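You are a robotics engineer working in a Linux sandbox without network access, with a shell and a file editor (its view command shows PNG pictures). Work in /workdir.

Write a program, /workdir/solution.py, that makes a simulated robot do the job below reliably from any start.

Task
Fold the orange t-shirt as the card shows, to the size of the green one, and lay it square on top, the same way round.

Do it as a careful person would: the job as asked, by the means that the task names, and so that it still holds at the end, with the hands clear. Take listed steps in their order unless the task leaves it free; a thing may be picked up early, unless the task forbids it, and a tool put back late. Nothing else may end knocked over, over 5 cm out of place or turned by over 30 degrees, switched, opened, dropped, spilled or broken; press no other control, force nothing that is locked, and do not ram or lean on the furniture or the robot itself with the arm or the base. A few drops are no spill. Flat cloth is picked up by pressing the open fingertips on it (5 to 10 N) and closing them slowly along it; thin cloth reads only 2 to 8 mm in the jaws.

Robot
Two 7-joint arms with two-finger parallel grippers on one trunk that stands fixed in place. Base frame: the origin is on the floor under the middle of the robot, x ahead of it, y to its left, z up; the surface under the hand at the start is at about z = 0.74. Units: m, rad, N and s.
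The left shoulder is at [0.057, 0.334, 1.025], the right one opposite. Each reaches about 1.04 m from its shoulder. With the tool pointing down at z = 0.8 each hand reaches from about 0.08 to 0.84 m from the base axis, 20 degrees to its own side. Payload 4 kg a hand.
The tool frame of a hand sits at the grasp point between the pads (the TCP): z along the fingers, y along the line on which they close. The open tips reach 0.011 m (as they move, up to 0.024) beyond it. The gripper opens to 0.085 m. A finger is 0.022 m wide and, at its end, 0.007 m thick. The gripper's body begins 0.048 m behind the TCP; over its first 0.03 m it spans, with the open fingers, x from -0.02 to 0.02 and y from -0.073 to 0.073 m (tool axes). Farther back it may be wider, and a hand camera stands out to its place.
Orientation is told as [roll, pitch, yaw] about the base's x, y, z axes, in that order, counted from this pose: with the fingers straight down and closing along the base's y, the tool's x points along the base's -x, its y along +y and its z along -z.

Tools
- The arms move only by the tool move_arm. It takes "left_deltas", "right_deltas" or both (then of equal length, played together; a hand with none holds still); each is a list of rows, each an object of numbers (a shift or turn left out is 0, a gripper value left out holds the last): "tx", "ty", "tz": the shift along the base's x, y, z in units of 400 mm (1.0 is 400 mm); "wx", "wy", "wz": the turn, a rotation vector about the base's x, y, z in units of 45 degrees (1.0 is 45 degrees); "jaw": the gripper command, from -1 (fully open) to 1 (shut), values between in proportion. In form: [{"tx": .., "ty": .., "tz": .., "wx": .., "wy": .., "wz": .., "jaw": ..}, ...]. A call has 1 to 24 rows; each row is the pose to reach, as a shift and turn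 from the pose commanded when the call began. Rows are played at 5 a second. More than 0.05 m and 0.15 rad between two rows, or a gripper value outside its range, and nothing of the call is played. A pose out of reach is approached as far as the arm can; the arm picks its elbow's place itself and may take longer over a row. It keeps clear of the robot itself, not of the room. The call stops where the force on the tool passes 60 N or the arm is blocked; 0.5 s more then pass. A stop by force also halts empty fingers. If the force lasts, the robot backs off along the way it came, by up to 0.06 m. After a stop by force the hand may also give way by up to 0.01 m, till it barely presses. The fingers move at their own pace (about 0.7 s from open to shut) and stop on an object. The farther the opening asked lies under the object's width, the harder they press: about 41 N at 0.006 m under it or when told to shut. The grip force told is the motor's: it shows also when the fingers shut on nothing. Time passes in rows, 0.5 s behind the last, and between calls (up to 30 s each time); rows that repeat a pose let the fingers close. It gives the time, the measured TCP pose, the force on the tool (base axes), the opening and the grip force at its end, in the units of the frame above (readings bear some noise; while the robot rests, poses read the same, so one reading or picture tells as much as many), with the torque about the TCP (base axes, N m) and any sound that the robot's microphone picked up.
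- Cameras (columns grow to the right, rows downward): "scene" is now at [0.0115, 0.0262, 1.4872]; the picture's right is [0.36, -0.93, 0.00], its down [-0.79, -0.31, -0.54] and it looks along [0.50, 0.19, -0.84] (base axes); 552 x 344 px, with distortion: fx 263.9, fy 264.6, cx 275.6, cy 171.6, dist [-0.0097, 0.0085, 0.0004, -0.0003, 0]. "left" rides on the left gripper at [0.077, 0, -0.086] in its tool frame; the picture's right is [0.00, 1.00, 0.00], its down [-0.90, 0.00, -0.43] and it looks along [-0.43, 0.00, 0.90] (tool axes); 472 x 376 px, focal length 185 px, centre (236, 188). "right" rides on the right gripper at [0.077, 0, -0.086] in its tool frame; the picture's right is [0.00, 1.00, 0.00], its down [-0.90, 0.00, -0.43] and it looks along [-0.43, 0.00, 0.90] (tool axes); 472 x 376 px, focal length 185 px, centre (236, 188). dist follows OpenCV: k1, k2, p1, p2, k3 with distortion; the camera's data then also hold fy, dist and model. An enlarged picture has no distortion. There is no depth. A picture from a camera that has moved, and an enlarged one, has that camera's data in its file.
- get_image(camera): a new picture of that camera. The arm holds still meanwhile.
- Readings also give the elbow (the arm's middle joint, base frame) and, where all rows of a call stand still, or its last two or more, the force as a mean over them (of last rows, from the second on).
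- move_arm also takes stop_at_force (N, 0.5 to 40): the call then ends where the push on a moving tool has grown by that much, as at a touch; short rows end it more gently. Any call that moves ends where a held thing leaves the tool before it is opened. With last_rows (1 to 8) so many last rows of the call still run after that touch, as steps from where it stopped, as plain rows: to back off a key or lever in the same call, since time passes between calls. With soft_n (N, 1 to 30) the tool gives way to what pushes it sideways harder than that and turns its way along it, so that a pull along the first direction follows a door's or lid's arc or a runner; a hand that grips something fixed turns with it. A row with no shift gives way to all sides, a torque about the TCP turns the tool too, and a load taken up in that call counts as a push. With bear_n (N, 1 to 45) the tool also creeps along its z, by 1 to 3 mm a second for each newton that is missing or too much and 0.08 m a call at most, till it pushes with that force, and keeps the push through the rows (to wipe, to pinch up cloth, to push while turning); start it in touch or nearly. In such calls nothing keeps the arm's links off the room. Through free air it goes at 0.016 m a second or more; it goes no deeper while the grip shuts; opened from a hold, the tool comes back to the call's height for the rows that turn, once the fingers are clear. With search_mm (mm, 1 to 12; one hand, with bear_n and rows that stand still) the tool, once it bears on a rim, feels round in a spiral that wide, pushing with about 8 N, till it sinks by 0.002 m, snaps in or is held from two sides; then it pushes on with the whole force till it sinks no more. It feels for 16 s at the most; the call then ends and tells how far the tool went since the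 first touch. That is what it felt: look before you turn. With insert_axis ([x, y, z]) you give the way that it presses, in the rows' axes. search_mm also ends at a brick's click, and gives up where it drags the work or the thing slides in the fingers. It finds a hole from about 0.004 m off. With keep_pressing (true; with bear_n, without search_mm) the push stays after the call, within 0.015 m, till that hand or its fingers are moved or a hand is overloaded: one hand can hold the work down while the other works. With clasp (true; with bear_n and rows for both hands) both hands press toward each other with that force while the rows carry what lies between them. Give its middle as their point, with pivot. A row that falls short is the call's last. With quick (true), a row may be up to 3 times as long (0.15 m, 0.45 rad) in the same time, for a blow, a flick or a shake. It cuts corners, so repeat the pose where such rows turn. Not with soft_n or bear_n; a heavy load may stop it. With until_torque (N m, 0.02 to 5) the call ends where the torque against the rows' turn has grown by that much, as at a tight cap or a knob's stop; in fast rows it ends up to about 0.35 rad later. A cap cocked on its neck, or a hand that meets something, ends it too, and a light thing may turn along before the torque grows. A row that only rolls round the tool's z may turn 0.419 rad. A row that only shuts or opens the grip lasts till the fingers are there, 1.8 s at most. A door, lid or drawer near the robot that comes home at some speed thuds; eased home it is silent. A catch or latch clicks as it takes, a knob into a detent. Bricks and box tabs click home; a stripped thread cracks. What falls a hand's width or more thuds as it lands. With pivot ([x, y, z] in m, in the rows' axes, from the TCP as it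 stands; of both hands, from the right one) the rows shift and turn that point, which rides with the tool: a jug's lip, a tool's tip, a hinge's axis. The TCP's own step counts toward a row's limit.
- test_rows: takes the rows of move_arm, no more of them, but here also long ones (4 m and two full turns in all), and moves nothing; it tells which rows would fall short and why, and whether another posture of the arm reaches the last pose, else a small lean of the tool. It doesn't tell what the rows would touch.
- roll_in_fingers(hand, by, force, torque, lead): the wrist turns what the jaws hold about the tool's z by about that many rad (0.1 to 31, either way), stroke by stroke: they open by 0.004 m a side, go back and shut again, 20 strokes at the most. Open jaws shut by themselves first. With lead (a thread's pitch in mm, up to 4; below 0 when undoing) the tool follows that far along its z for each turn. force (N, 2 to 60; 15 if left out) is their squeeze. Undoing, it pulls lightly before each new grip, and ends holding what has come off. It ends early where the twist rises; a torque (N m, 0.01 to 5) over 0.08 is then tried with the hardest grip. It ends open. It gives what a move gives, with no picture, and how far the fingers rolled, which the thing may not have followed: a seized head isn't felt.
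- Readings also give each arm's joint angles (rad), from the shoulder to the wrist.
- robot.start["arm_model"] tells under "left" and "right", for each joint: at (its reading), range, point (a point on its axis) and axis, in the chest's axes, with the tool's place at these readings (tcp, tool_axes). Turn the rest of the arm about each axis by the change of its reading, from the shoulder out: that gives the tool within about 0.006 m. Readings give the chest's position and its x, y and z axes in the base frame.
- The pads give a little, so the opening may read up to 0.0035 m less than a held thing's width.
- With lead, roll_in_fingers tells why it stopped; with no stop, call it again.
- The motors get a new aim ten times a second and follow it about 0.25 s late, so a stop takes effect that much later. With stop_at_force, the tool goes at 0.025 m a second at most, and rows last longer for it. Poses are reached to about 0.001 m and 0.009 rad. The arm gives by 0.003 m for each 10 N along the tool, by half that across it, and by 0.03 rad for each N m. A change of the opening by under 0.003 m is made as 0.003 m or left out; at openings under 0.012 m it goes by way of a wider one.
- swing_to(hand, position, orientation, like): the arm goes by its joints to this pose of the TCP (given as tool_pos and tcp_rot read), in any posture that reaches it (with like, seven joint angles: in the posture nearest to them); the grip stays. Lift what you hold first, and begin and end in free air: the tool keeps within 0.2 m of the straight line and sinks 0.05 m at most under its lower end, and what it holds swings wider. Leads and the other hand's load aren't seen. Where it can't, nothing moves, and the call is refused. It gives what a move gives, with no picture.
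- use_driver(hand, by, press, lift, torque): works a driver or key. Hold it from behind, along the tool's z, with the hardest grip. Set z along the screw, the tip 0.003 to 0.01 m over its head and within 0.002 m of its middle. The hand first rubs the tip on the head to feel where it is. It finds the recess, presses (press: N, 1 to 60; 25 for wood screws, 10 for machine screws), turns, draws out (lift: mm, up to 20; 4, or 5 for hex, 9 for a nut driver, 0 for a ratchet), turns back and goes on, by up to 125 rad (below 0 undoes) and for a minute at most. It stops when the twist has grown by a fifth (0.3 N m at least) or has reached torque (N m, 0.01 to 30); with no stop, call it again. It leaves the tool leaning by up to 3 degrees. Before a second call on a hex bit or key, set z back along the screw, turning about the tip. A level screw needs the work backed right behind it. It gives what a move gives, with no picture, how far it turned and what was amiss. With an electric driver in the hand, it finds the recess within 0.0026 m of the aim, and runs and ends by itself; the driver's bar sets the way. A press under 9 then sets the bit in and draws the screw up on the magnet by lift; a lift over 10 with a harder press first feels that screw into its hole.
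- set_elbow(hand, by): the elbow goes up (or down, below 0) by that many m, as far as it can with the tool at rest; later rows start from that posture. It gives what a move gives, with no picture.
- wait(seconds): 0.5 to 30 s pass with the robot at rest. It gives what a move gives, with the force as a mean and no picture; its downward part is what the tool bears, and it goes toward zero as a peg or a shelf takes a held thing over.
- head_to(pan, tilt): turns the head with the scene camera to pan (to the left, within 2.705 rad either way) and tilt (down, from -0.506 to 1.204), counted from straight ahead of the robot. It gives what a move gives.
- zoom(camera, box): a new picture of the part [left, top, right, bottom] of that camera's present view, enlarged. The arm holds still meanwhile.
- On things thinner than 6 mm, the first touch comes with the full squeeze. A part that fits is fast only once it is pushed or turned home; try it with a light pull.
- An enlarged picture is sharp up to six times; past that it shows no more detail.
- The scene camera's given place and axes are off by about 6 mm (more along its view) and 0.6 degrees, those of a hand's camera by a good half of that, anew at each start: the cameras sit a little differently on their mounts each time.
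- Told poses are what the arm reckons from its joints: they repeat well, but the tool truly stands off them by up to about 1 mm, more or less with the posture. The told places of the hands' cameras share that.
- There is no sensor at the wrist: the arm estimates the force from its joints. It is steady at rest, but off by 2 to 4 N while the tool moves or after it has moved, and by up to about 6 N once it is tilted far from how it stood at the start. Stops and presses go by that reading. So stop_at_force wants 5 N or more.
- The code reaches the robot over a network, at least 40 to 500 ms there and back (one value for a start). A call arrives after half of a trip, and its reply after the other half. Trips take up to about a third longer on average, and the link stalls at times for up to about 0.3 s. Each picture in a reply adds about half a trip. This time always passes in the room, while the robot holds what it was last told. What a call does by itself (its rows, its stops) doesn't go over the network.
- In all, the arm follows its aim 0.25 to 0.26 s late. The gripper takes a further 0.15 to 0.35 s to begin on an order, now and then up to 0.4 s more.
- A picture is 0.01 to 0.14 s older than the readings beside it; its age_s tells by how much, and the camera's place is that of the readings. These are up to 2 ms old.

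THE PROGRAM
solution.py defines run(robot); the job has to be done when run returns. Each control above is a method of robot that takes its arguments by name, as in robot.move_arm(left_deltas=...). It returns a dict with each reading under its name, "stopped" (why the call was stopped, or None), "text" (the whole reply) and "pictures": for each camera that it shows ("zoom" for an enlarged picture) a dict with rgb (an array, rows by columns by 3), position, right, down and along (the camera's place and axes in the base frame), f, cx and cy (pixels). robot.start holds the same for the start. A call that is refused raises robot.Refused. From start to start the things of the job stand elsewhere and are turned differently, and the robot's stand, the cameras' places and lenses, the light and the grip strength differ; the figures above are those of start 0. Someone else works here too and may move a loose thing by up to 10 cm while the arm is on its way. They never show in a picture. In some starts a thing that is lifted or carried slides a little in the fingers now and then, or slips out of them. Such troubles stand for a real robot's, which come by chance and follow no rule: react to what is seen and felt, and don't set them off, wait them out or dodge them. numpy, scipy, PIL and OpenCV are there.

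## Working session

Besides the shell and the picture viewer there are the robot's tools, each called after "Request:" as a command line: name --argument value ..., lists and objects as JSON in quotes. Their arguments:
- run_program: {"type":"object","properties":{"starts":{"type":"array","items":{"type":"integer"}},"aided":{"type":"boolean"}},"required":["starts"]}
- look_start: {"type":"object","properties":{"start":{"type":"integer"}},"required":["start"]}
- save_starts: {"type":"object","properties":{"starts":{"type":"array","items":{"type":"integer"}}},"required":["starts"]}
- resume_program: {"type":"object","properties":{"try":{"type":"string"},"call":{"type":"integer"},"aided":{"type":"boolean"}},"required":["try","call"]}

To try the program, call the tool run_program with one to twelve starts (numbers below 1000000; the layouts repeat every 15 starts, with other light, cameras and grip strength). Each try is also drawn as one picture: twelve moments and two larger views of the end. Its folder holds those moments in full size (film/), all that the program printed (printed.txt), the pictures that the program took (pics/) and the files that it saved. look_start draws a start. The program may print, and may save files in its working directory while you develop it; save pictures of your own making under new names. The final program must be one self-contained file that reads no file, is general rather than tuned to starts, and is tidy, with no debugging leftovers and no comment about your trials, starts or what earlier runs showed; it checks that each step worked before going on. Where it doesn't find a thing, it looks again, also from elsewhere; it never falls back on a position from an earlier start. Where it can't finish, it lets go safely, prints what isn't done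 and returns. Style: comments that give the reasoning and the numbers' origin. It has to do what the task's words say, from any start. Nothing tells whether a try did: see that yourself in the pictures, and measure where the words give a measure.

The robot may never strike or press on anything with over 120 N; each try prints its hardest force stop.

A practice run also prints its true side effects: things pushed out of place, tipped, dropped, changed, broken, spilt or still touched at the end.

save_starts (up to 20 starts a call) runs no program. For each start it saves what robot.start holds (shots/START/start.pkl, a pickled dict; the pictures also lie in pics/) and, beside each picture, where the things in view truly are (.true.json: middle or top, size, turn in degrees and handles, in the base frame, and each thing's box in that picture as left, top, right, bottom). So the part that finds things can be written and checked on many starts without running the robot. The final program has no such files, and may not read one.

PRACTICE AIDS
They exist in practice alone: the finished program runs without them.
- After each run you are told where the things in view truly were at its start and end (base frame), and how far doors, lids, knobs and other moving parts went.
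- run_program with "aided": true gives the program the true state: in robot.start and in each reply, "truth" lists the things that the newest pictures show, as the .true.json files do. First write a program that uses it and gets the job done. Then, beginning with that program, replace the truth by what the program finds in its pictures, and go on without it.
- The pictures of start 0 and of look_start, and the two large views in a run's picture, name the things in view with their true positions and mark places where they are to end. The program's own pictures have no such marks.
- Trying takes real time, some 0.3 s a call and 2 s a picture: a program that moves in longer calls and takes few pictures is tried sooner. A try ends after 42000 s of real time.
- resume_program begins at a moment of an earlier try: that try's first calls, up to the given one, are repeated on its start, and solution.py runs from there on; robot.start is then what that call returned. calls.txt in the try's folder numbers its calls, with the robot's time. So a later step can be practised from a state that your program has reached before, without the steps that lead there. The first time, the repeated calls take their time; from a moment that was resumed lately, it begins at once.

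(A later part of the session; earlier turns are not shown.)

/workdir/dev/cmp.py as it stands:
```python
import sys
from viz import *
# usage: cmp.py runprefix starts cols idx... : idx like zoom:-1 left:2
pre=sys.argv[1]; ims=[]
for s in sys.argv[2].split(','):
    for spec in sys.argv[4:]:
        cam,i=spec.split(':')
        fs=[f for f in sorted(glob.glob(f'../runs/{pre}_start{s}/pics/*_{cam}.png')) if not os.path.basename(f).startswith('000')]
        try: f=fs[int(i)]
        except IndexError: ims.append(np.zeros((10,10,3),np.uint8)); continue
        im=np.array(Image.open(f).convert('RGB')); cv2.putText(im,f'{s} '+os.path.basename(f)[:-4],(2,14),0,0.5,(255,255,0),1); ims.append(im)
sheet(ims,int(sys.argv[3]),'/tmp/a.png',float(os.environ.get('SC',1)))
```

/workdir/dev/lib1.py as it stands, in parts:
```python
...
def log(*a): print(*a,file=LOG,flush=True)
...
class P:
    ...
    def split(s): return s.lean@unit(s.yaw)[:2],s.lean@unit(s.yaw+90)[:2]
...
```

View /workdir/runs/007_start0/film.png

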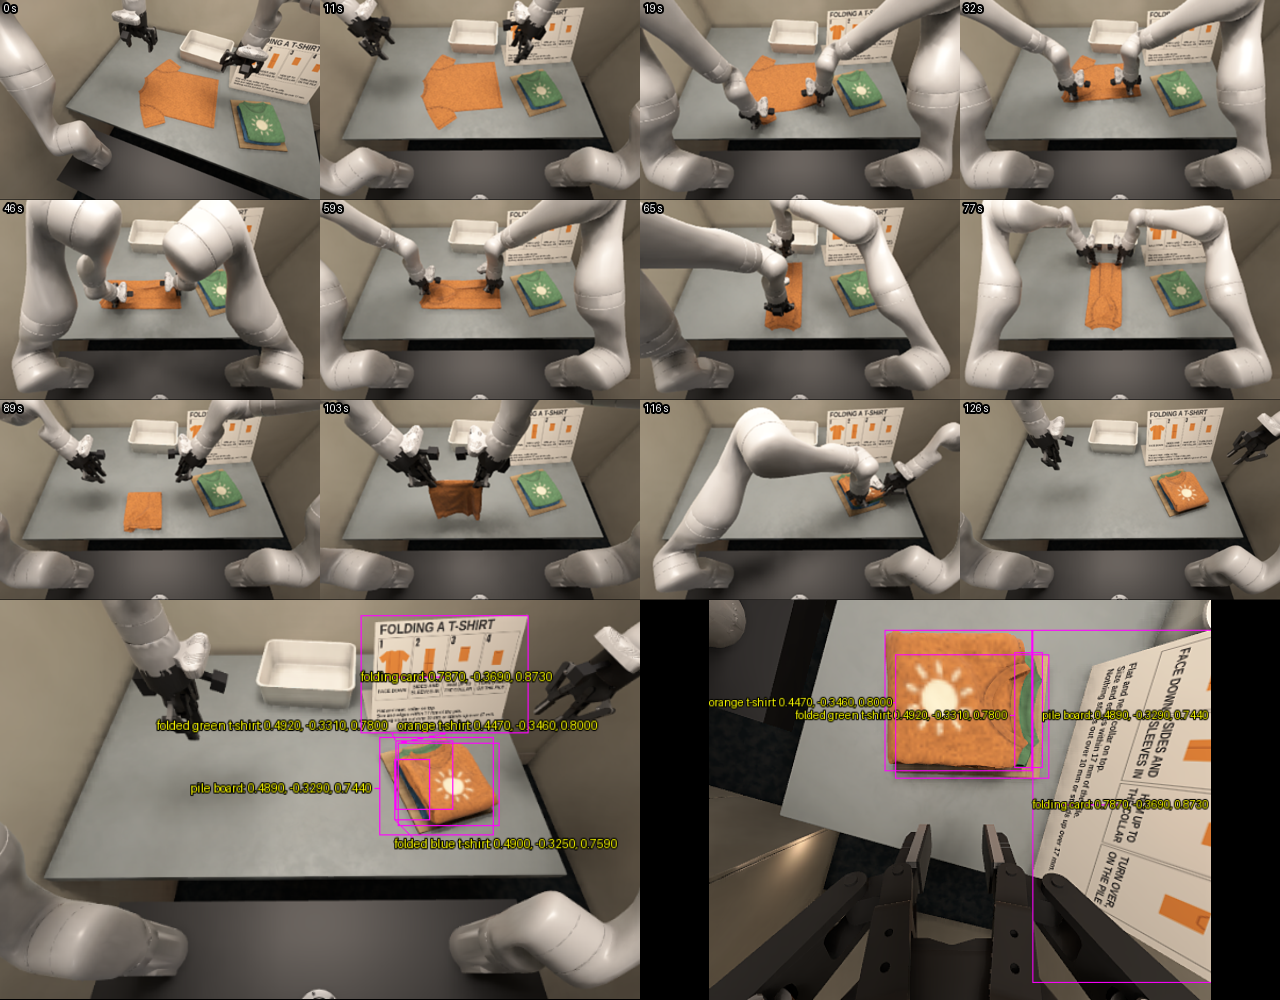

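```bash
cd /workdir/dev; python3 cmp.py 007 0,4,5,6,7,8,9,11 3 zoom:-1; cp /tmp/a.png /tmp/a1.png; python3 cmp.py 007 0,4,5,6,7,8,9,11 3 zoom:4; cp /tmp/a.png /tmp/a2.png; for s in 0 4 5 6 7 8 9 11; do echo == $s; head -1 ../runs/007_start$s/log.txt; grep -A3 -E "\] (pinch|hang|laid|end) " ../runs/007_start$s/log.txt | tail -19 | grep -E "^ +T|^ +[lr] " | sed -E 's/err.*F/F/; s/ q .*//' | cut -c1-200 | tail -12;  grep '!!' ../runs/007_start$s/log.txt | cut -c1-200; done
```

```text
== 0
{}
      l [0.437, 0.146, 0.749] F [0.7, -1.9, 8.4] w 0.008 39.7
      r [0.437, 0.014, 0.75] F [2.2, 1.5, 8.0] w 0.0088 41.0
      T [[0.253, 0.13, 0.744], [0.266, 0.039, 0.743], [0.368, 0.121, 0.751], [0.361, 0.036, 0.754]] neck [0.278, 0.079, 0.742] top 0.777 c [0.376, 0.079, 0.751]
      l [0.319, 0.15, 1.048] F [0.1, -4.0, 0.6] w 0.0073 36.3
      r [0.316, 0.012, 1.048] F [0.5, 2.8, 0.9] w 0.0084 40.8
      T [[0.296, 0.141, 0.866], [0.297, 0.032, 0.871], [0.313, 0.122, 0.965], [0.311, 0.037, 0.968]] neck [0.31, 0.081, 0.873] top 1.073 c [0.308, 0.081, 0.983]
      l [0.38, -0.295, 0.814] F [1.3, -0.9, 2.4] w 0.0073 35.2
      r [0.421, -0.424, 0.814] F [0.4, 3.9, 2.6] w 0.008 38.5
      T [[0.538, -0.251, 0.799], [0.569, -0.366, 0.799], [0.457, -0.297, 0.804], [0.482, -0.38, 0.8]] neck [0.553, -0.312, 0.797] top 0.839 c [0.452, -0.344, 0.804]
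      l [0.45, 0.249, 1.0] F [-0.7, -1.5, -1.4] w 0.0353 0.0
      r [0.492, -0.491, 0.981] F [0.3, 0.7, 0.9] w 0.0347 0.0
      T [[0.538, -0.251, 0.798], [0.569, -0.366, 0.798], [0.458, -0.297, 0.804], [0.481, -0.381, 0.8]] neck [0.554, -0.313, 0.795] top 0.82 c [0.447, -0.346, 0.8]
== 4
{'flean': 30, 'fslide': 0.03, 'lean': 15}
      l [0.436, 0.148, 0.75] F [1.6, -0.3, 9.7] w 0.0081 36.8
      r [0.435, 0.019, 0.751] F [-2.3, -2.1, 9.7] w 0.0075 9.3
      T [[0.249, 0.135, 0.746], [0.253, 0.035, 0.745], [0.37, 0.11, 0.757], [0.356, 0.037, 0.75]] neck [0.273, 0.09, 0.742] top 0.773 c [0.371, 0.085, 0.751]
      l [0.319, 0.154, 1.048] F [0.3, -0.7, -1.5] w 0.0072 34.4
      r [0.316, 0.016, 1.045] F [-1.8, 0.9, 0.2] w 0.0067 6.2
      T [[0.299, 0.142, 0.857], [0.296, 0.025, 0.858], [0.318, 0.121, 0.957], [0.319, 0.045, 0.954]] neck [0.324, 0.114, 0.856] top 1.071 c [0.316, 0.089, 0.971]
      l [0.352, -0.151, 0.815] F [-0.4, -1.6, 0.7] w 0.0067 33.9
      r [0.3, -0.276, 0.813] F [-2.5, 0.6, 0.5] w 0.0064 4.5
      T [[0.501, -0.212, 0.807], [0.45, -0.347, 0.799], [0.444, -0.231, 0.805], [0.387, -0.282, 0.797]] neck [0.5, -0.256, 0.797] top 0.837 c [0.389, -0.238, 0.804]
      l [0.449, 0.249, 1.0] F [-0.4, -0.1, 0.9] w 0.0348 0.0
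      r [0.416, -0.41, 0.981] F [-2.6, 1.0, 0.2] w 0.0357 0.0
      T [[0.501, -0.213, 0.805], [0.45, -0.347, 0.798], [0.444, -0.232, 0.805], [0.387, -0.282, 0.796]] neck [0.5, -0.256, 0.794] top 0.827 c [0.388, -0.238, 0.803]
== 5
{'flean': 40, 'fslide': 0.03, 'hw': 0.036}
      l [0.439, 0.149, 0.751] F [1.5, 2.2, 6.0] w 0.0085 19.6
      r [0.437, 0.019, 0.751] F [1.7, -1.2, 8.1] w 0.0065 10.7
      T [[0.246, 0.127, 0.742], [0.251, 0.04, 0.744], [0.365, 0.106, 0.757], [0.36, 0.041, 0.757]] neck [0.273, 0.083, 0.742] top 0.772 c [0.37, 0.083, 0.751]
      l [0.321, 0.154, 1.049] F [0.3, 1.0, 0.2] w 0.0072 16.3
      r [0.319, 0.016, 1.048] F [-0.3, 2.6, -0.4] w 0.0043 38.1
      T [[0.305, 0.14, 0.849], [0.3, 0.031, 0.851], [0.32, 0.112, 0.957], [0.316, 0.045, 0.953]] neck [0.321, 0.099, 0.859] top 1.07 c [0.317, 0.086, 0.97]
      l [0.336, -0.288, 0.814] F [1.5, 0.7, 2.5] w 0.0072 15.5
      r [0.309, -0.421, 0.815] F [1.1, 0.3, 3.1] w 0.004 37.2
      T [[0.512, -0.326, 0.796], [0.472, -0.444, 0.807], [0.411, -0.345, 0.8], [0.395, -0.406, 0.801]] neck [0.493, -0.376, 0.801] top 0.835 c [0.387, -0.366, 0.803]
      l [0.45, 0.25, 0.999] F [-0.7, -0.6, -0.8] w 0.0353 0.1
      r [0.417, -0.533, 0.981] F [-1.7, 1.4, 0.0] w 0.0347 0.1
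      T [[0.513, -0.327, 0.797], [0.473, -0.444, 0.807], [0.411, -0.345, 0.8], [0.395, -0.406, 0.8]] neck [0.494, -0.376, 0.799] top 0.827 c [0.386, -0.366, 0.803]
== 6
{'fslide': 0.018, 'harc': 0.17}
      l [0.459, 0.168, 0.749] F [-2.7, -2.7, 8.7] w 0.0088 25.4
      r [0.457, 0.039, 0.749] F [-1.1, -1.6, 8.2] w 0.0084 22.9
      T [[0.272, 0.153, 0.744], [0.276, 0.054, 0.748], [0.393, 0.152, 0.752], [0.382, 0.066, 0.755]] neck [0.291, 0.108, 0.742] top 0.775 c [0.392, 0.105, 0.751]
      l [0.341, 0.174, 1.046] F [1.5, -2.5, 0.4] w 0.0079 23.2
      r [0.34, 0.035, 1.046] F [1.5, 2.7, -1.5] w 0.0077 21.1
      T [[0.317, 0.175, 0.862], [0.312, 0.054, 0.862], [0.339, 0.153, 0.962], [0.333, 0.065, 0.953]] neck [0.336, 0.105, 0.859] top 1.071 c [0.332, 0.105, 0.974]
      l [0.289, -0.141, 0.814] F [0.1, -1.9, 2.1] w 0.0077 22.0
      r [0.282, -0.277, 0.814] F [2.9, 2.2, 0.4] w 0.0077 20.8
      T [[0.45, -0.141, 0.8], [0.445, -0.262, 0.8], [0.376, -0.175, 0.807], [0.374, -0.246, 0.8]] neck [0.456, -0.213, 0.796] top 0.839 c [0.347, -0.21, 0.805]
      l [0.45, 0.249, 1.0] F [-1.1, -0.3, 1.8] w 0.0356 0.1
      r [0.382, -0.374, 0.981] F [2.6, -0.5, -1.0] w 0.0356 0.0
      T [[0.451, -0.141, 0.798], [0.446, -0.262, 0.799], [0.376, -0.175, 0.807], [0.374, -0.246, 0.8]] neck [0.456, -0.213, 0.793] top 0.826 c [0.344, -0.21, 0.803]
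== 7
{'flean': 30, 'fw': 0.05, 'fslide': 0.04, 'wipe': 0.045, 'wipez': 0.004}
      l [0.436, 0.149, 0.751] F [1.4, 0.9, 5.8] w 0.0084 19.6
      r [0.435, 0.017, 0.75] F [3.0, 0.9, 6.3] w 0.0084 17.8
      T [[0.256, 0.13, 0.748], [0.255, 0.035, 0.747], [0.36, 0.102, 0.756], [0.356, 0.043, 0.754]] neck [0.272, 0.083, 0.742] top 0.776 c [0.373, 0.082, 0.751]
      l [0.319, 0.153, 1.05] F [1.1, 0.2, -0.5] w 0.0072 17.9
      r [0.316, 0.015, 1.05] F [1.5, 1.7, 1.2] w 0.0076 16.4
      T [[0.305, 0.134, 0.866], [0.303, 0.022, 0.863], [0.319, 0.104, 0.944], [0.314, 0.044, 0.953]] neck [0.321, 0.085, 0.864] top 1.077 c [0.316, 0.082, 0.977]
      l [0.389, -0.225, 0.814] F [1.7, -0.7, 2.3] w 0.0072 17.0
      r [0.374, -0.359, 0.814] F [-0.6, 2.3, 1.9] w 0.0076 15.8
      T [[0.553, -0.259, 0.797], [0.542, -0.376, 0.8], [0.492, -0.286, 0.806], [0.463, -0.339, 0.801]] neck [0.555, -0.31, 0.794] top 0.84 c [0.447, -0.302, 0.804]
      l [0.45, 0.25, 1.0] F [0.2, -0.3, 0.5] w 0.0352 0.1
      r [0.478, -0.462, 0.981] F [-0.9, 1.8, 0.8] w 0.0356 0.0
      T [[0.554, -0.26, 0.797], [0.541, -0.378, 0.799], [0.493, -0.287, 0.806], [0.463, -0.339, 0.801]] neck [0.555, -0.312, 0.793] top 0.824 c [0.444, -0.301, 0.802]
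== 8
{'back1': 30, 'hv': 0.075}
      l [0.438, 0.147, 0.752] F [2.4, -0.9, 8.2] w 0.0079 27.5
      r [0.436, 0.015, 0.749] F [5.5, -2.4, 5.3] w 0.0085 21.3
      T [[0.253, 0.127, 0.75], [0.253, 0.037, 0.744], [0.374, 0.122, 0.753], [0.364, 0.041, 0.754]] neck [0.281, 0.085, 0.742] top 0.78 c [0.375, 0.083, 0.751]
      l [0.317, 0.151, 1.048] F [1.4, -3.3, -0.3] w 0.0072 25.9
      r [0.316, 0.013, 1.049] F [2.4, 0.0, -2.3] w 0.0079 19.2
      T [[0.292, 0.144, 0.851], [0.287, 0.023, 0.855], [0.322, 0.12, 0.967], [0.311, 0.04, 0.967]] neck [0.312, 0.082, 0.871] top 1.074 c [0.31, 0.083, 0.978]
      l [0.365, -0.326, 0.814] F [0.7, -2.4, 1.6] w 0.0072 25.4
      r [0.395, -0.459, 0.813] F [4.1, -1.0, -0.7] w 0.0076 18.6
      T [[0.543, -0.28, 0.796], [0.568, -0.418, 0.797], [0.468, -0.35, 0.805], [0.468, -0.407, 0.796]] neck [0.541, -0.353, 0.801] top 0.836 c [0.444, -0.378, 0.805]
      l [0.45, 0.25, 1.0] F [0.2, 0.1, -0.3] w 0.0353 0.1
      r [0.472, -0.531, 0.981] F [0.8, -2.5, -0.2] w 0.0347 0.0
      T [[0.542, -0.28, 0.796], [0.568, -0.418, 0.797], [0.468, -0.35, 0.805], [0.468, -0.407, 0.796]] neck [0.542, -0.353, 0.801] top 0.829 c [0.442, -0.378, 0.803]
== 9
{'fv': 0.078, 'wipe': 0.045, 'wipez': 0.004, 'he': 0.003}
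      l [0.44, 0.156, 0.749] F [3.2, -0.5, 6.5] w 0.0089 30.5
      r [0.437, 0.004, 0.747] F [0.4, 0.7, 6.8] w 0.0089 15.4
      T [[0.264, 0.123, 0.748], [0.259, 0.045, 0.746], [0.368, 0.113, 0.756], [0.365, 0.037, 0.754]] neck [0.28, 0.083, 0.742] top 0.777 c [0.378, 0.082, 0.751]
      l [0.319, 0.16, 1.046] F [0.7, -2.1, -2.7] w 0.0079 27.8
      r [0.318, 0.002, 1.045] F [1.0, 1.1, 0.0] w 0.0079 12.4
      T [[0.283, 0.137, 0.868], [0.296, 0.038, 0.861], [0.309, 0.117, 0.957], [0.314, 0.038, 0.961]] neck [0.308, 0.082, 0.867] top 1.072 c [0.309, 0.084, 0.979]
      l [0.371, -0.212, 0.814] F [0.1, -0.9, -0.1] w 0.0079 27.5
      r [0.363, -0.368, 0.813] F [0.2, 0.7, 1.8] w 0.0079 13.5
      T [[0.526, -0.237, 0.802], [0.53, -0.346, 0.8], [0.449, -0.259, 0.804], [0.444, -0.331, 0.802]] neck [0.531, -0.295, 0.799] top 0.84 c [0.424, -0.289, 0.805]
      l [0.45, 0.249, 0.999] F [1.7, -1.6, -1.1] w 0.0348 0.0
      r [0.463, -0.455, 0.981] F [-1.2, 0.3, 1.1] w 0.0348 0.0
      T [[0.526, -0.238, 0.802], [0.53, -0.346, 0.8], [0.449, -0.259, 0.804], [0.444, -0.332, 0.802]] neck [0.531, -0.296, 0.797] top 0.822 c [0.419, -0.29, 0.801]
== 11
{'flean': 40, 'fw': 0.03, 'fslide': 0.03, 'hz': 0.03}
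      l [0.438, 0.146, 0.75] F [1.8, 1.5, 5.1] w 0.0052 36.3
      r [0.437, 0.017, 0.749] F [2.7, 0.6, 5.2] w 0.0076 22.7
      T [[0.245, 0.123, 0.743], [0.247, 0.029, 0.749], [0.356, 0.099, 0.754], [0.348, 0.047, 0.759]] neck [0.264, 0.079, 0.742] top 0.777 c [0.365, 0.081, 0.751]
      l [0.321, 0.153, 1.048] F [1.2, -0.7, 1.0] w 0.0044 36.3
      r [0.319, 0.014, 1.046] F [0.2, 1.8, -0.2] w 0.0072 20.3
      T [[0.316, 0.154, 0.847], [0.303, 0.026, 0.848], [0.321, 0.094, 0.945], [0.31, 0.052, 0.921]] neck [0.331, 0.067, 0.849] top 1.064 c [0.317, 0.081, 0.962]
      l [0.351, -0.184, 0.813] F [1.8, 0.1, 0.1] w 0.0044 36.3
      r [0.337, -0.319, 0.814] F [1.3, 1.1, 1.3] w 0.0068 19.4
      T [[0.526, -0.157, 0.781], [0.512, -0.324, 0.799], [0.435, -0.248, 0.803], [0.453, -0.292, 0.796]] neck [0.526, -0.291, 0.796] top 0.831 c [0.416, -0.259, 0.802]
      l [0.45, 0.25, 1.0] F [0.1, -0.2, -0.8] w 0.0352 0.1
      r [0.44, -0.421, 0.981] F [-1.6, -0.6, 0.7] w 0.0348 0.0
      T [[0.526, -0.158, 0.779], [0.512, -0.324, 0.799], [0.435, -0.248, 0.804], [0.453, -0.292, 0.796]] neck [0.525, -0.292, 0.794] top 0.824 c [0.415, -0.259, 0.802]
```

View /tmp/a1.png

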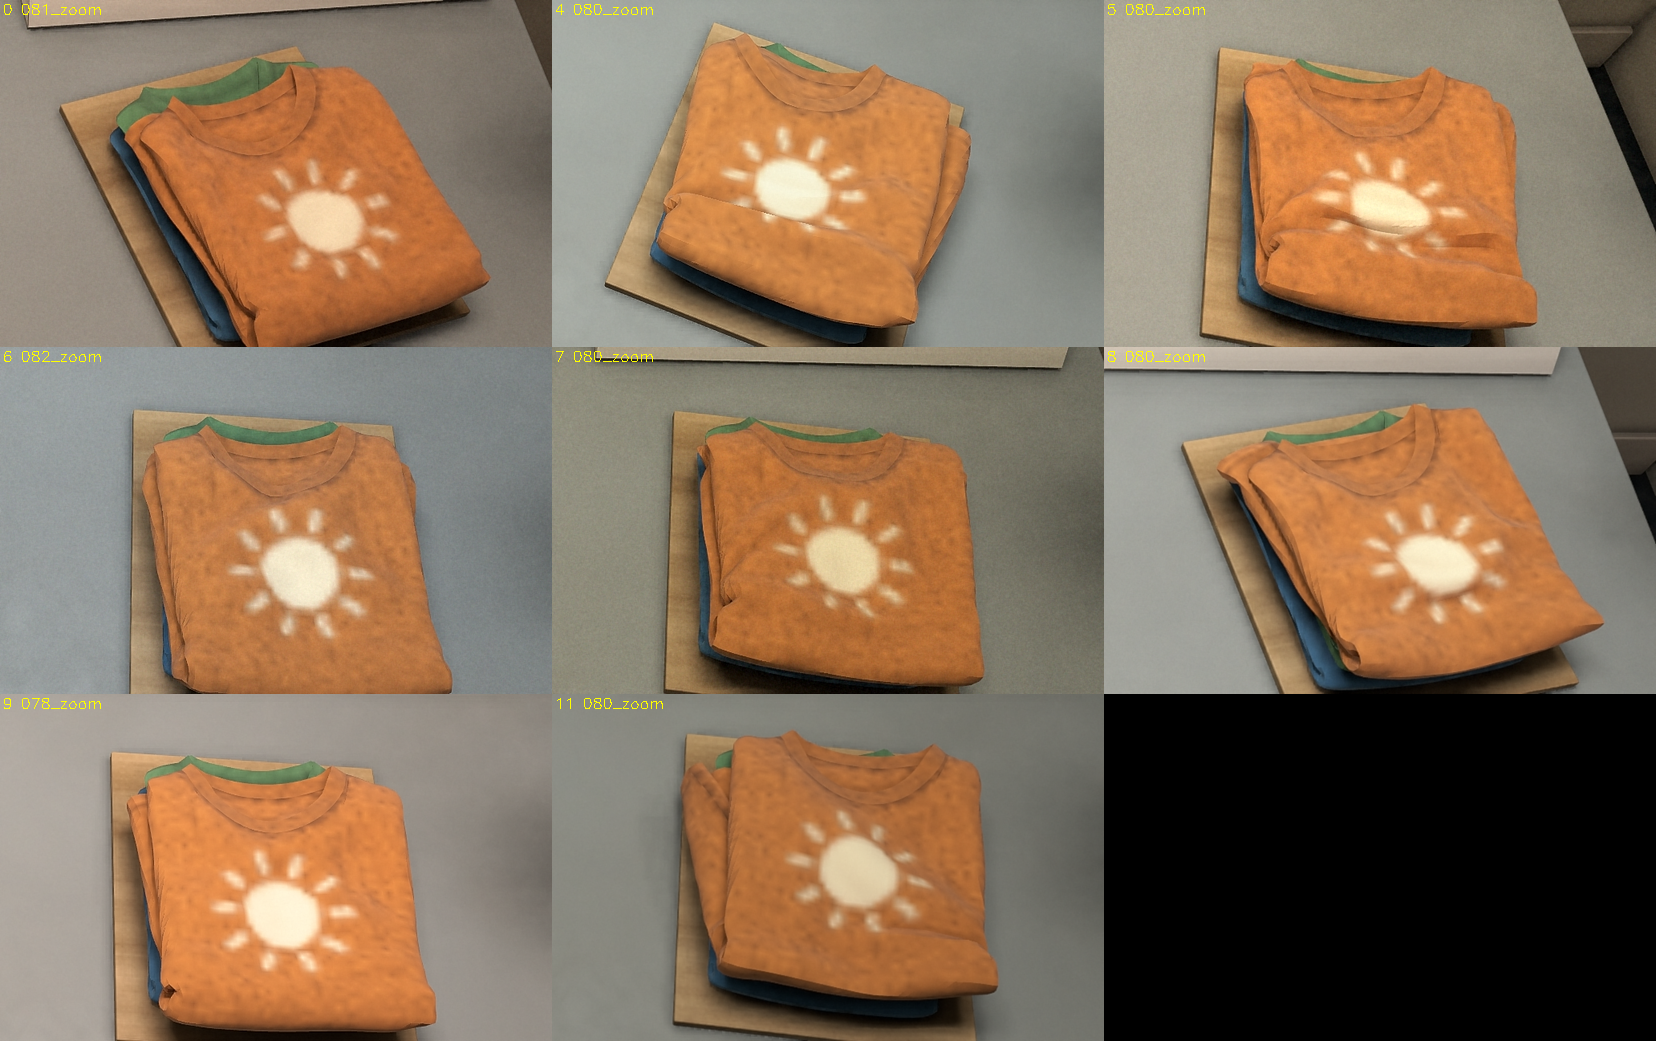

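View /tmp/a2.png

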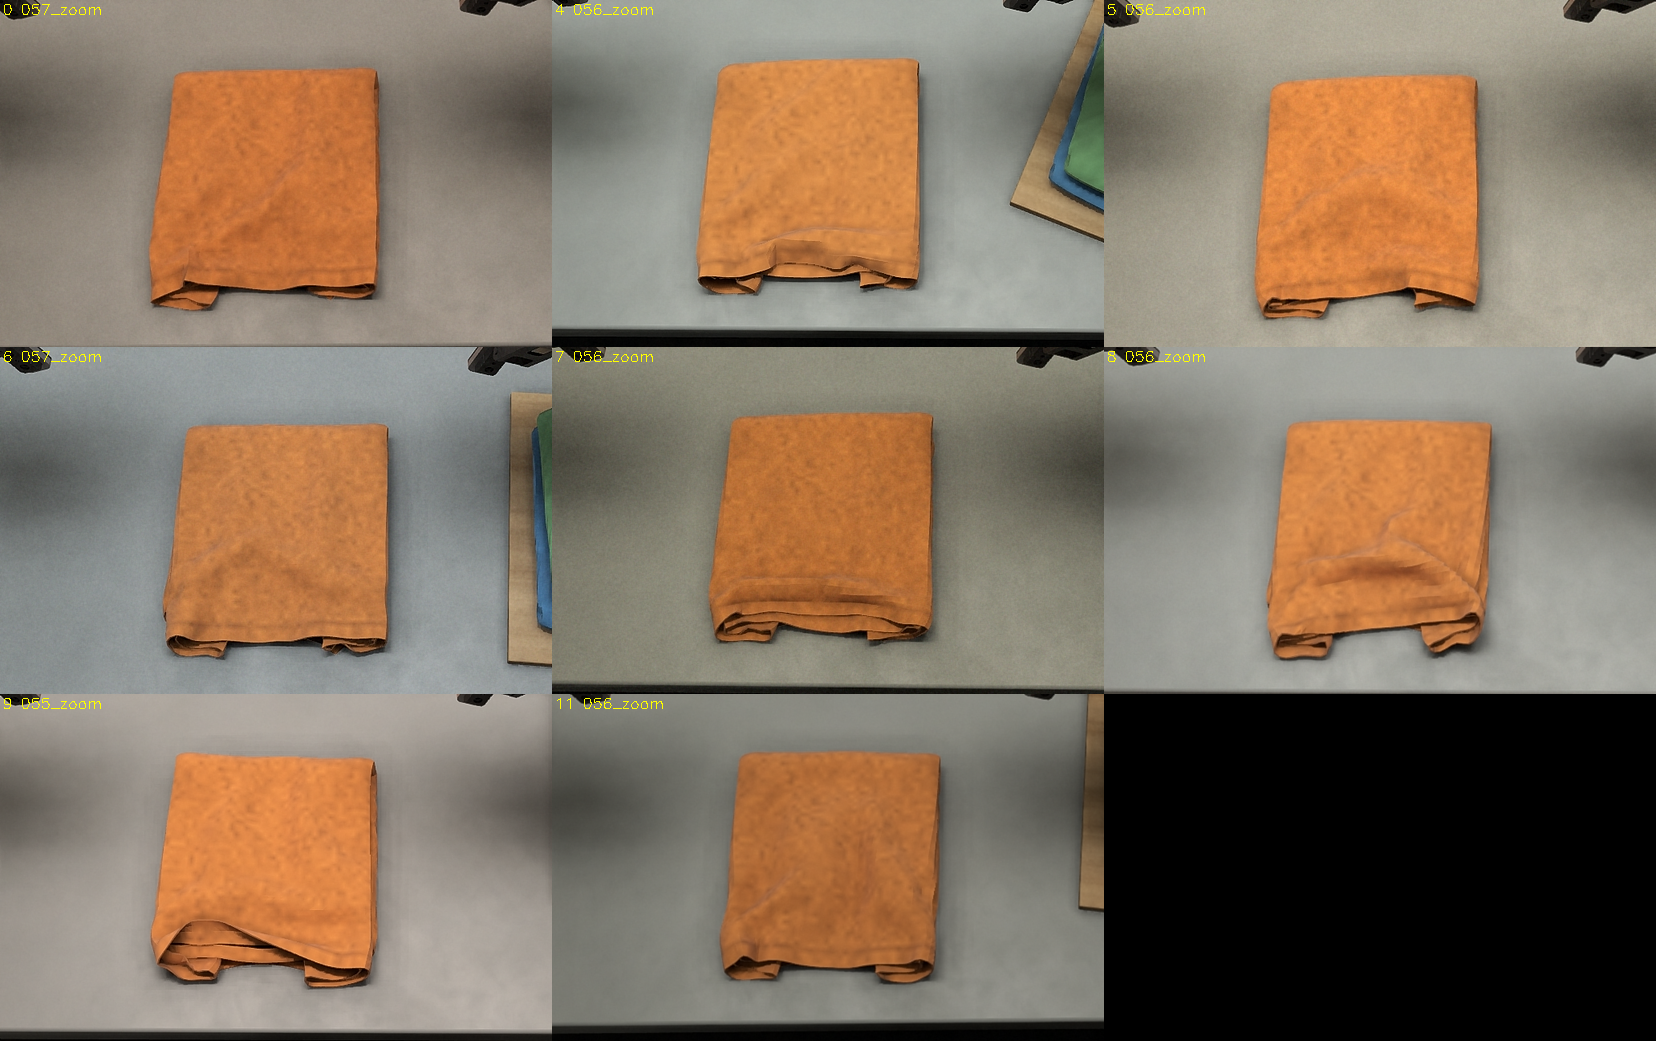

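```bash
cd /workdir/dev; tail -12 ../runs/007_start1/log.txt | cut -c1-250; tail -3 ../runs/007_start1/calls.txt | cut -c1-400; ls ../runs/007_start0 ../runs/007_start0/pics | head -120 | tr '\n' ' '; cat > fin.py <<'E'
import sys,re,ast,numpy as np
pre=sys.argv[1]
for s in sys.argv[2].split(','):
    t=open(f'../runs/{pre}_start{s}/log.txt').read()
    m=re.search(r"C (\[\[.*\]\]) G (\{.*\})",t)
    if not m: continue
    C=np.array(ast.literal_eval(m.group(1))); G=ast.literal_eval(m.group(2))
    a=np.radians(G['yaw']+90); F=np.array([np.cos(a),np.sin(a),0]); L=np.array([-np.sin(a),np.cos(a),0])
    T=re.findall(r"T (\[\[.*\]\]) neck (\[.*?\]) top (\S+) c (\[.*\])",t)[-1]
    f=lambda P:np.round(np.stack([(np.array(P)-G['centre'])@F,(np.array(P)-G['centre'])@L],-1)*1e3).astype(int).tolist()
    print(s,'corners',f(C),'hem',f(ast.literal_eval(T[0])[:2]),'neck',f(ast.literal_eval(T[1])),'top',T[2],'c',f(ast.literal_eval(T[3])))
E
python3 fin.py 007 0,4,5,6,7,8,9,11
```

```text
      r [0.535, -0.09, 0.98] err [-0.0, -0.0, -0.0] F [-3.1, -1.1, -0.8] w 0.0 18.4 q [0.2, 0.5, -0.1, 1.4, -0.3, 1.2, 1.4]
      T [[0.699, 0.119, 0.758], [0.696, 0.042, 0.755], [0.353, 0.083, 0.764], [0.361, 0.039, 0.755]] neck [0.27, 0.079, 0.742] top 0.776 c [0.47, 0.079, 0.746]
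      C [[0.277, -0.013, 0.744], [0.702, -0.011, 0.743], [0.7, 0.177, 0.742], [0.276, 0.17, 0.745]]
   !! 35 ['left hand out of reach, approached as far as the arm can: row 3 (row 3: joint 7 at its end (1 is at the shoulder); short by 0.004 m and 0.087 rad)']
   !! 36 ['left hand out of reach, approached as far as the arm can: row 1 (row 1: joint 6, 7 at its end (1 is at the shoulder); short by 0.005 m and 0.122 rad)']
   !! 37 ['left hand out of reach, approached as far as the arm can: row 1 (row 1: joint 6, 7 at its end (1 is at the shoulder); short by 0.005 m and 0.122 rad)']
   !! 38 ['left hand out of reach, approached as far as the arm can: row 1 (row 1: joint 6, 7 at its end (1 is at the shoulder); short by 0.005 m and 0.122 rad)']
[38] down       t=80.4 wall=1570
      l [0.596, 0.209, 0.914] err [0.0, 0.0, 0.0] F [1.5, 1.7, 1.9] w 0.0299 0.0 q [-0.4, 1.6, -2.4, 1.4, 1.6, 2.0, 3.1]
      r [0.605, -0.041, 0.907] err [0.0, 0.0, 0.0] F [-1.8, -1.2, 1.2] w 0.0299 0.0 q [0.6, 0.8, 0.5, 1.2, -0.7, 1.2, -1.2]
      T [[0.699, 0.119, 0.758], [0.696, 0.042, 0.755], [0.353, 0.083, 0.764], [0.361, 0.039, 0.755]] neck [0.27, 0.079, 0.742] top 0.776 c [0.47, 0.079, 0.746]
REFUSED row 1 steps farther than a row can; nothing moved
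36 78.2 s move_arm
37 79.3 s move_arm
38 80.4 s move_arm
../runs/007_start0: calls.txt film film.png log.txt pics printed.txt solution.py  ../runs/007_start0/pics: 000_left.json 000_left.png 000_right.json 000_right.png 000_scene.json 000_scene.png 005_left.json 005_left.png 007_right.json 007_right.png 008_scene.json 008_scene.png 009_zoom.json 009_zoom.png 017_left.json 017_left.png 018_right.json 018_right.png 019_zoom.json 019_zoom.png 032_left.json 032_left.png 033_right.json 033_right.png 034_zoom.json 034_zoom.png 041_left.json 041_left.png 042_right.json 042_right.png 044_zoom.json 044_zoom.png 050_left.json 050_left.png 051_right.json 051_right.png 055_left.json 055_left.png 056_right.json 056_right.png 057_zoom.json 057_zoom.png 059_left.json 059_left.png 062_left.json 062_left.png 063_right.json 063_right.png 066_zoom.json 066_zoom.png 067_right.json 067_right.png 070_zoom.json 070_zoom.png 071_left.json 071_left.png 072_right.json 072_right.png 075_left.json 075_left.png 076_right.json 076_right.png 080_right.json 080_right.png 081_zoom.json 081_zoom.png 0 corners [[-136, -92], [57, -92], [56, 98], [-136, 90]] hem [[68, 62], [62, -57]] neck [65, -2] top 0.82 c [-47, 0]
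4 corners [[83, -83], [64, 103], [-120, 89], [-114, -90]] hem [[66, 67], [69, -77]] neck [81, 26] top 0.827 c [-30, 1]
5 corners [[68, -97], [79, 97], [-117, 90], [-114, -94]] hem [[86, 64], [70, -59]] neck [77, 12] top 0.827 c [-31, 1]
6 corners [[-125, -96], [77, -75], [57, 103], [-132, 82]] hem [[65, 77], [66, -45]] neck [74, 5] top 0.826 c [-38, 2]
7 corners [[70, -101], [57, 101], [-125, 93], [-131, -91]] hem [[71, 50], [71, -69]] neck [78, -2] top 0.824 c [-34, -3]
8 corners [[-123, -93], [64, -97], [74, 113], [-117, 92]] hem [[88, 73], [82, -67]] neck [71, 2] top 0.829 c [-32, 0]
9 corners [[54, -95], [52, 105], [-133, 91], [-135, -90]] hem [[60, 60], [70, -47]] neck [68, 3] top 0.822 c [-44, 3]
11 corners [[75, -101], [75, 112], [-114, 93], [-119, -92]] hem [[75, 112], [78, -54]] neck [88, -21] top 0.824 c [-25, 0]
```

```bash
cd /workdir/dev; for s in 1 2; do grep -v -E "^ +[TC] " ../runs/007_start$s/log.txt | sed -E 's/err.* q / q /' | cut -c1-170 | tail -n +14 | paste - - - | cut -c1-260; done; cat kin.py
```

```text
[11] open       t=25.0 wall=687	      l [0.523, 0.367, 0.803]  q [-0.2, 1.1, -0.4, 1.1, 0.3, 1.6, 1.5]	      r [0.571, 0.043, 0.797]  q [0.4, 1.2, -0.5, 0.6, 0.3, 1.5, 0.8]
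[12] look1      t=27.3 wall=693	      l [0.546, 0.364, 0.98]  q [-0.7, 0.6, -0.6, 1.3, 0.0, 1.3, 1.8]	      r [0.514, -0.044, 0.98]  q [-0.1, 0.6, -0.8, 1.4, 0.1, 1.1, 0.9]
[16] on         t=31.8 wall=721	      l [0.468, 0.323, 0.746]  q [-0.2, 0.7, -0.3, 2.0, 0.4, 0.5, 1.3]	      r [0.444, 0.035, 0.747]  q [0.5, 0.9, -0.4, 1.5, 0.5, 0.8, 0.4]
[17] slid       t=34.9 wall=857	      l [0.372, 0.319, 0.744]  q [-0.1, 0.6, -0.2, 2.3, 0.5, 0.3, 1.1]	      r [0.372, 0.029, 0.744]  q [0.6, 0.8, -0.4, 1.7, 0.5, 0.7, 0.3]
[19] down       t=39.4 wall=935	      l [0.598, 0.37, 0.743]  q [-0.3, 0.9, -0.3, 1.5, 0.4, 0.8, 1.4]	      r [0.678, 0.052, 0.744]  q [0.4, 1.3, -0.5, 0.6, 0.4, 1.2, 1.0]
[20] pinch      t=42.4 wall=1036	      l [0.586, 0.37, 0.742]  q [-0.3, 0.9, -0.3, 1.5, 0.4, 0.8, 1.3]	      r [0.668, 0.055, 0.744]  q [0.4, 1.3, -0.5, 0.7, 0.4, 1.2, 0.9]
[21] over       t=46.1 wall=1156	      l [0.499, 0.37, 0.756]  q [0.0, 0.6, 0.2, 2.4, 0.4, -0.4, 1.3]	      r [0.426, 0.051, 0.75]  q [1.5, 0.8, 0.6, 2.1, 0.9, -0.1, -0.4]
[22] open       t=48.8 wall=1223	      l [0.465, 0.37, 0.802]  q [-0.0, 0.5, 0.2, 2.5, 0.5, -0.3, 1.2]	      r [0.394, 0.052, 0.799]  q [1.5, 0.7, 0.6, 2.1, 0.9, 0.1, -0.3]
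[23] look2      t=52.5 wall=1232	      l [0.443, 0.37, 0.98]  q [-1.1, 0.5, -1.0, 1.7, 0.1, 1.2, 1.7]	      r [0.443, -0.04, 0.981]  q [-0.0, 0.4, -0.6, 1.7, -0.1, 1.0, 1.1]
[27] on         t=57.4 wall=1259	      l [0.446, 0.343, 0.745]  q [-0.3, 0.7, -0.3, 2.0, 0.4, 0.5, 0.4]	      r [0.449, -0.012, 0.745]  q [0.5, 0.8, -0.3, 1.6, 0.3, 0.7, 0.6]
[28] slid       t=62.3 wall=1457	      l [0.656, 0.081, 0.742]  q [0.1, 1.2, -0.7, 1.0, 0.7, 1.2, 1.6]	      r [0.301, 0.08, 0.741]  q [1.2, 0.8, 0.2, 1.8, -0.2, 0.6, -0.9]
[30] look3      t=68.6 wall=1524	      l [0.536, 0.25, 0.979]  q [-0.6, 0.6, -0.9, 1.5, 0.1, 1.2, 1.4]	      r [0.535, -0.09, 0.98]  q [0.2, 0.5, -0.1, 1.4, -0.3, 1.2, 1.4]
   !! 35 ['left hand out of reach, approached as far as the arm can: row 3 (row 3: joint 7 at its end (1 is at the shoulder); short by 0.004 m and 0.087 rad)']	   !! 36 ['left hand out of reach, approached as far as the arm can: row 1 (row 1: joint 6, 7 at its
   !! 38 ['left hand out of reach, approached as far as the arm can: row 1 (row 1: joint 6, 7 at its end (1 is at the shoulder); short by 0.005 m and 0.122 rad)']	[38] down       t=80.4 wall=1570	      l [0.596, 0.209, 0.914]  q [-0.4, 1.6, -2.4, 1.4, 1.6, 2.0
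      r [0.605, -0.041, 0.907]  q [0.6, 0.8, 0.5, 1.2, -0.7, 1.2, -1.2]	REFUSED row 1 steps farther than a row can; nothing moved	
[11] open       t=32.3 wall=709	      l [0.551, 0.415, 0.803]  q [-0.3, 1.1, -0.4, 0.9, 0.3, 1.7, 1.5]	      r [0.633, 0.1, 0.797]  q [0.5, 1.2, -0.4, 0.6, 0.4, 1.3, 0.8]
[12] look1      t=34.3 wall=716	      l [0.575, 0.415, 0.979]  q [-0.7, 0.7, -0.6, 1.2, 0.0, 1.4, 1.7]	      r [0.586, 0.006, 0.98]  q [0.1, 0.8, -0.7, 1.1, 0.2, 1.2, 1.0]
[16] on         t=37.0 wall=739	      l [0.503, 0.366, 0.746]  q [-0.3, 0.7, -0.3, 1.8, 0.4, 0.6, 1.3]	      r [0.511, 0.076, 0.746]  q [0.5, 1.0, -0.4, 1.2, 0.4, 1.0, 0.6]
[17] slid       t=40.7 wall=906	      l [0.342, 0.368, 0.744]  q [-0.3, 0.6, -0.2, 2.4, 0.5, 0.2, 1.2]	      r [0.342, 0.078, 0.744]  q [0.7, 0.8, -0.4, 1.7, 0.4, 0.7, 0.2]
[19] down       t=44.6 wall=966	      l [0.567, 0.419, 0.743]  q [-0.4, 0.9, -0.4, 1.6, 0.4, 0.8, 1.4]	      r [0.647, 0.1, 0.744]  q [0.5, 1.3, -0.5, 0.6, 0.3, 1.2, 0.9]
[20] pinch      t=47.1 wall=1059	      l [0.558, 0.418, 0.742]  q [-0.4, 0.8, -0.4, 1.6, 0.4, 0.7, 1.4]	      r [0.637, 0.101, 0.744]  q [0.5, 1.2, -0.4, 0.7, 0.3, 1.2, 0.8]
[21] over       t=50.5 wall=1214	      l [0.469, 0.419, 0.755]  q [-0.3, 0.6, 0.0, 2.4, 0.5, -0.3, 1.4]	      r [0.394, 0.101, 0.75]  q [1.4, 0.8, 0.4, 2.0, 0.9, 0.1, -0.5]
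[22] open       t=52.9 wall=1279	      l [0.436, 0.419, 0.803]  q [-0.5, 0.4, -0.1, 2.5, 0.6, -0.2, 1.3]	      r [0.362, 0.102, 0.799]  q [1.5, 0.7, 0.4, 2.0, 0.9, 0.3, -0.4]
[23] look2      t=55.7 wall=1288	      l [0.414, 0.419, 0.98]  q [-1.2, 0.5, -1.0, 1.7, 0.1, 1.3, 1.8]	      r [0.412, 0.008, 0.98]  q [0.1, 0.4, -0.6, 1.7, -0.0, 0.9, 0.9]
[27] on         t=58.8 wall=1308	      l [0.417, 0.391, 0.745]  q [-0.4, 0.6, -0.2, 2.1, 0.4, 0.4, 0.6]	      r [0.417, 0.037, 0.745]  q [0.6, 0.8, -0.3, 1.6, 0.4, 0.8, 0.5]
[28] slid       t=64.0 wall=1536	      l [0.687, 0.101, 0.742]  q [0.1, 1.2, -0.6, 0.8, 0.6, 1.2, 1.7]	      r [0.331, 0.1, 0.741]  q [1.1, 0.8, 0.1, 1.6, -0.1, 0.7, -0.9]
[30] look3      t=69.6 wall=1584	      l [0.564, 0.27, 0.98]  q [-0.5, 0.6, -0.8, 1.3, 0.1, 1.3, 1.4]	      r [0.566, -0.071, 0.98]  q [0.2, 0.6, -0.2, 1.3, -0.2, 1.2, 1.3]
   !! 35 ['left hand out of reach, approached as far as the arm can: row 2 (row 2: joint 7 at its end (1 is at the shoulder); short by 0.004 m and 0.087 rad)']	   !! 36 ['left hand out of reach, approached as far as the arm can: row 1 (row 1: joint 6, 7 at its
   !! 38 ['left hand out of reach, approached as far as the arm can: row 1 (row 1: joint 6, 7 at its end (1 is at the shoulder); short by 0.005 m and 0.122 rad)']	[38] down       t=77.8 wall=1617	      l [0.624, 0.23, 0.917]  q [-0.4, 1.6, -2.4, 1.2, 1.7, 2.0,
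      r [0.633, -0.025, 0.911]  q [0.5, 0.8, 0.3, 1.1, -0.6, 1.2, -1.1]	REFUSED row 1 steps farther than a row can; nothing moved	
import numpy as np, pickle
from scipy.spatial.transform import Rotation as Rot
from lib0 import ori,R0
class Arm:
    def __init__(s,start,h):
        m=start['arm_model'][h]; s.q0=np.array(m['at']); s.lim=np.array(m['range']); s.P=np.array(m['point'])+start['chest position']
        s.A=np.array(m['axis']); s.A/=np.linalg.norm(s.A,axis=1)[:,None]; s.tcp=np.array(m['tcp'])+start['chest position']; s.T=np.array(m['tool_axes']).T
    def fk(s,q):
        R=np.eye(3); t=np.zeros(3); P=[];A=[]
        for i in range(7):
            P.append(R@s.P[i]+t); A.append(R@s.A[i])
            Ri=Rot.from_rotvec(s.A[i]*(q[i]-s.q0[i])).as_matrix()
            t=t+R@(s.P[i]-Ri@s.P[i]); R=R@Ri
        return R@s.tcp+t,R@s.T,np.array(P),np.array(A)
    def ik(s,q,p,R,it=60,elbow=None):
        q=q.copy(); R=R.as_matrix()
        for _ in range(it):
            x,T,P,A=s.fk(q)
            e=np.r_[p-x,0.3*Rot.from_matrix(R@T.T).as_rotvec()]
            J=np.vstack([np.cross(A,x-P).T,0.3*A.T])
            dq=J.T@np.linalg.solve(J@J.T+1e-4*np.eye(6),e)
            if elbow is not None:
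                N=np.eye(7)-np.linalg.pinv(J)@J
                g=np.r_[np.cross(A[:3],P[3]-P[:3])[:,2],0,0,0,0]
                dq+=N@g*elbow
            q+=dq/max(1,np.abs(dq).max()/0.3)
            if np.linalg.norm(e)<1e-4 and elbow is None: break
        return q,np.linalg.norm(e)
if __name__=='__main__':
    st=pickle.load(open('../shots/0/start.pkl','rb'))
    np.set_printoptions(precision=2,suppress=True,linewidth=150)
    L=Arm(st,'left');Rr=Arm(st,'right')
    x,T,P,A=L.fk(np.array([-0.251,0.965,-1.211,2.346,1.309,0.925,2.737])); print(x,np.degrees((Rot.from_matrix(T)*R0.inv()).as_euler('xyz')))
    x,T,P,A=Rr.fk(np.array([0.471,0.66,-0.175,1.986,0.225,0.513,0.846])); print(x,np.degrees((Rot.from_matrix(T)*R0.inv()).as_euler('xyz')))
    for nm,arm in (('L',L),('R',Rr)):
        for p in [(0.3,0.2),(0.53,0.2),(0.8,0.25),(0.53,0.4),(0.44,-0.1),(0.62,-0.1),(0.8,0.0),(0.82,0.09),(0.6,-0.3),(0.38,-0.35),(0.27,-0.21),(0.31,-0.35)]:
            q,e=arm.ik(arm.q0,np.array([*p,0.77]),ori(0)); q2,e2=arm.ik(q,np.array([*p,0.77]),ori(0),elbow=1.0)
            print(nm,p,q,'%.3f'%e,'| high elbow',q2,arm.fk(q2)[2][3])
```

```bash
cd /workdir/dev; python3 cmp.py 007 0,4,5,6,7,8,9,11,1,2,3,14 3 zoom:2; cp /tmp/a.png /tmp/a1.png
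```

```text
(no output)
```

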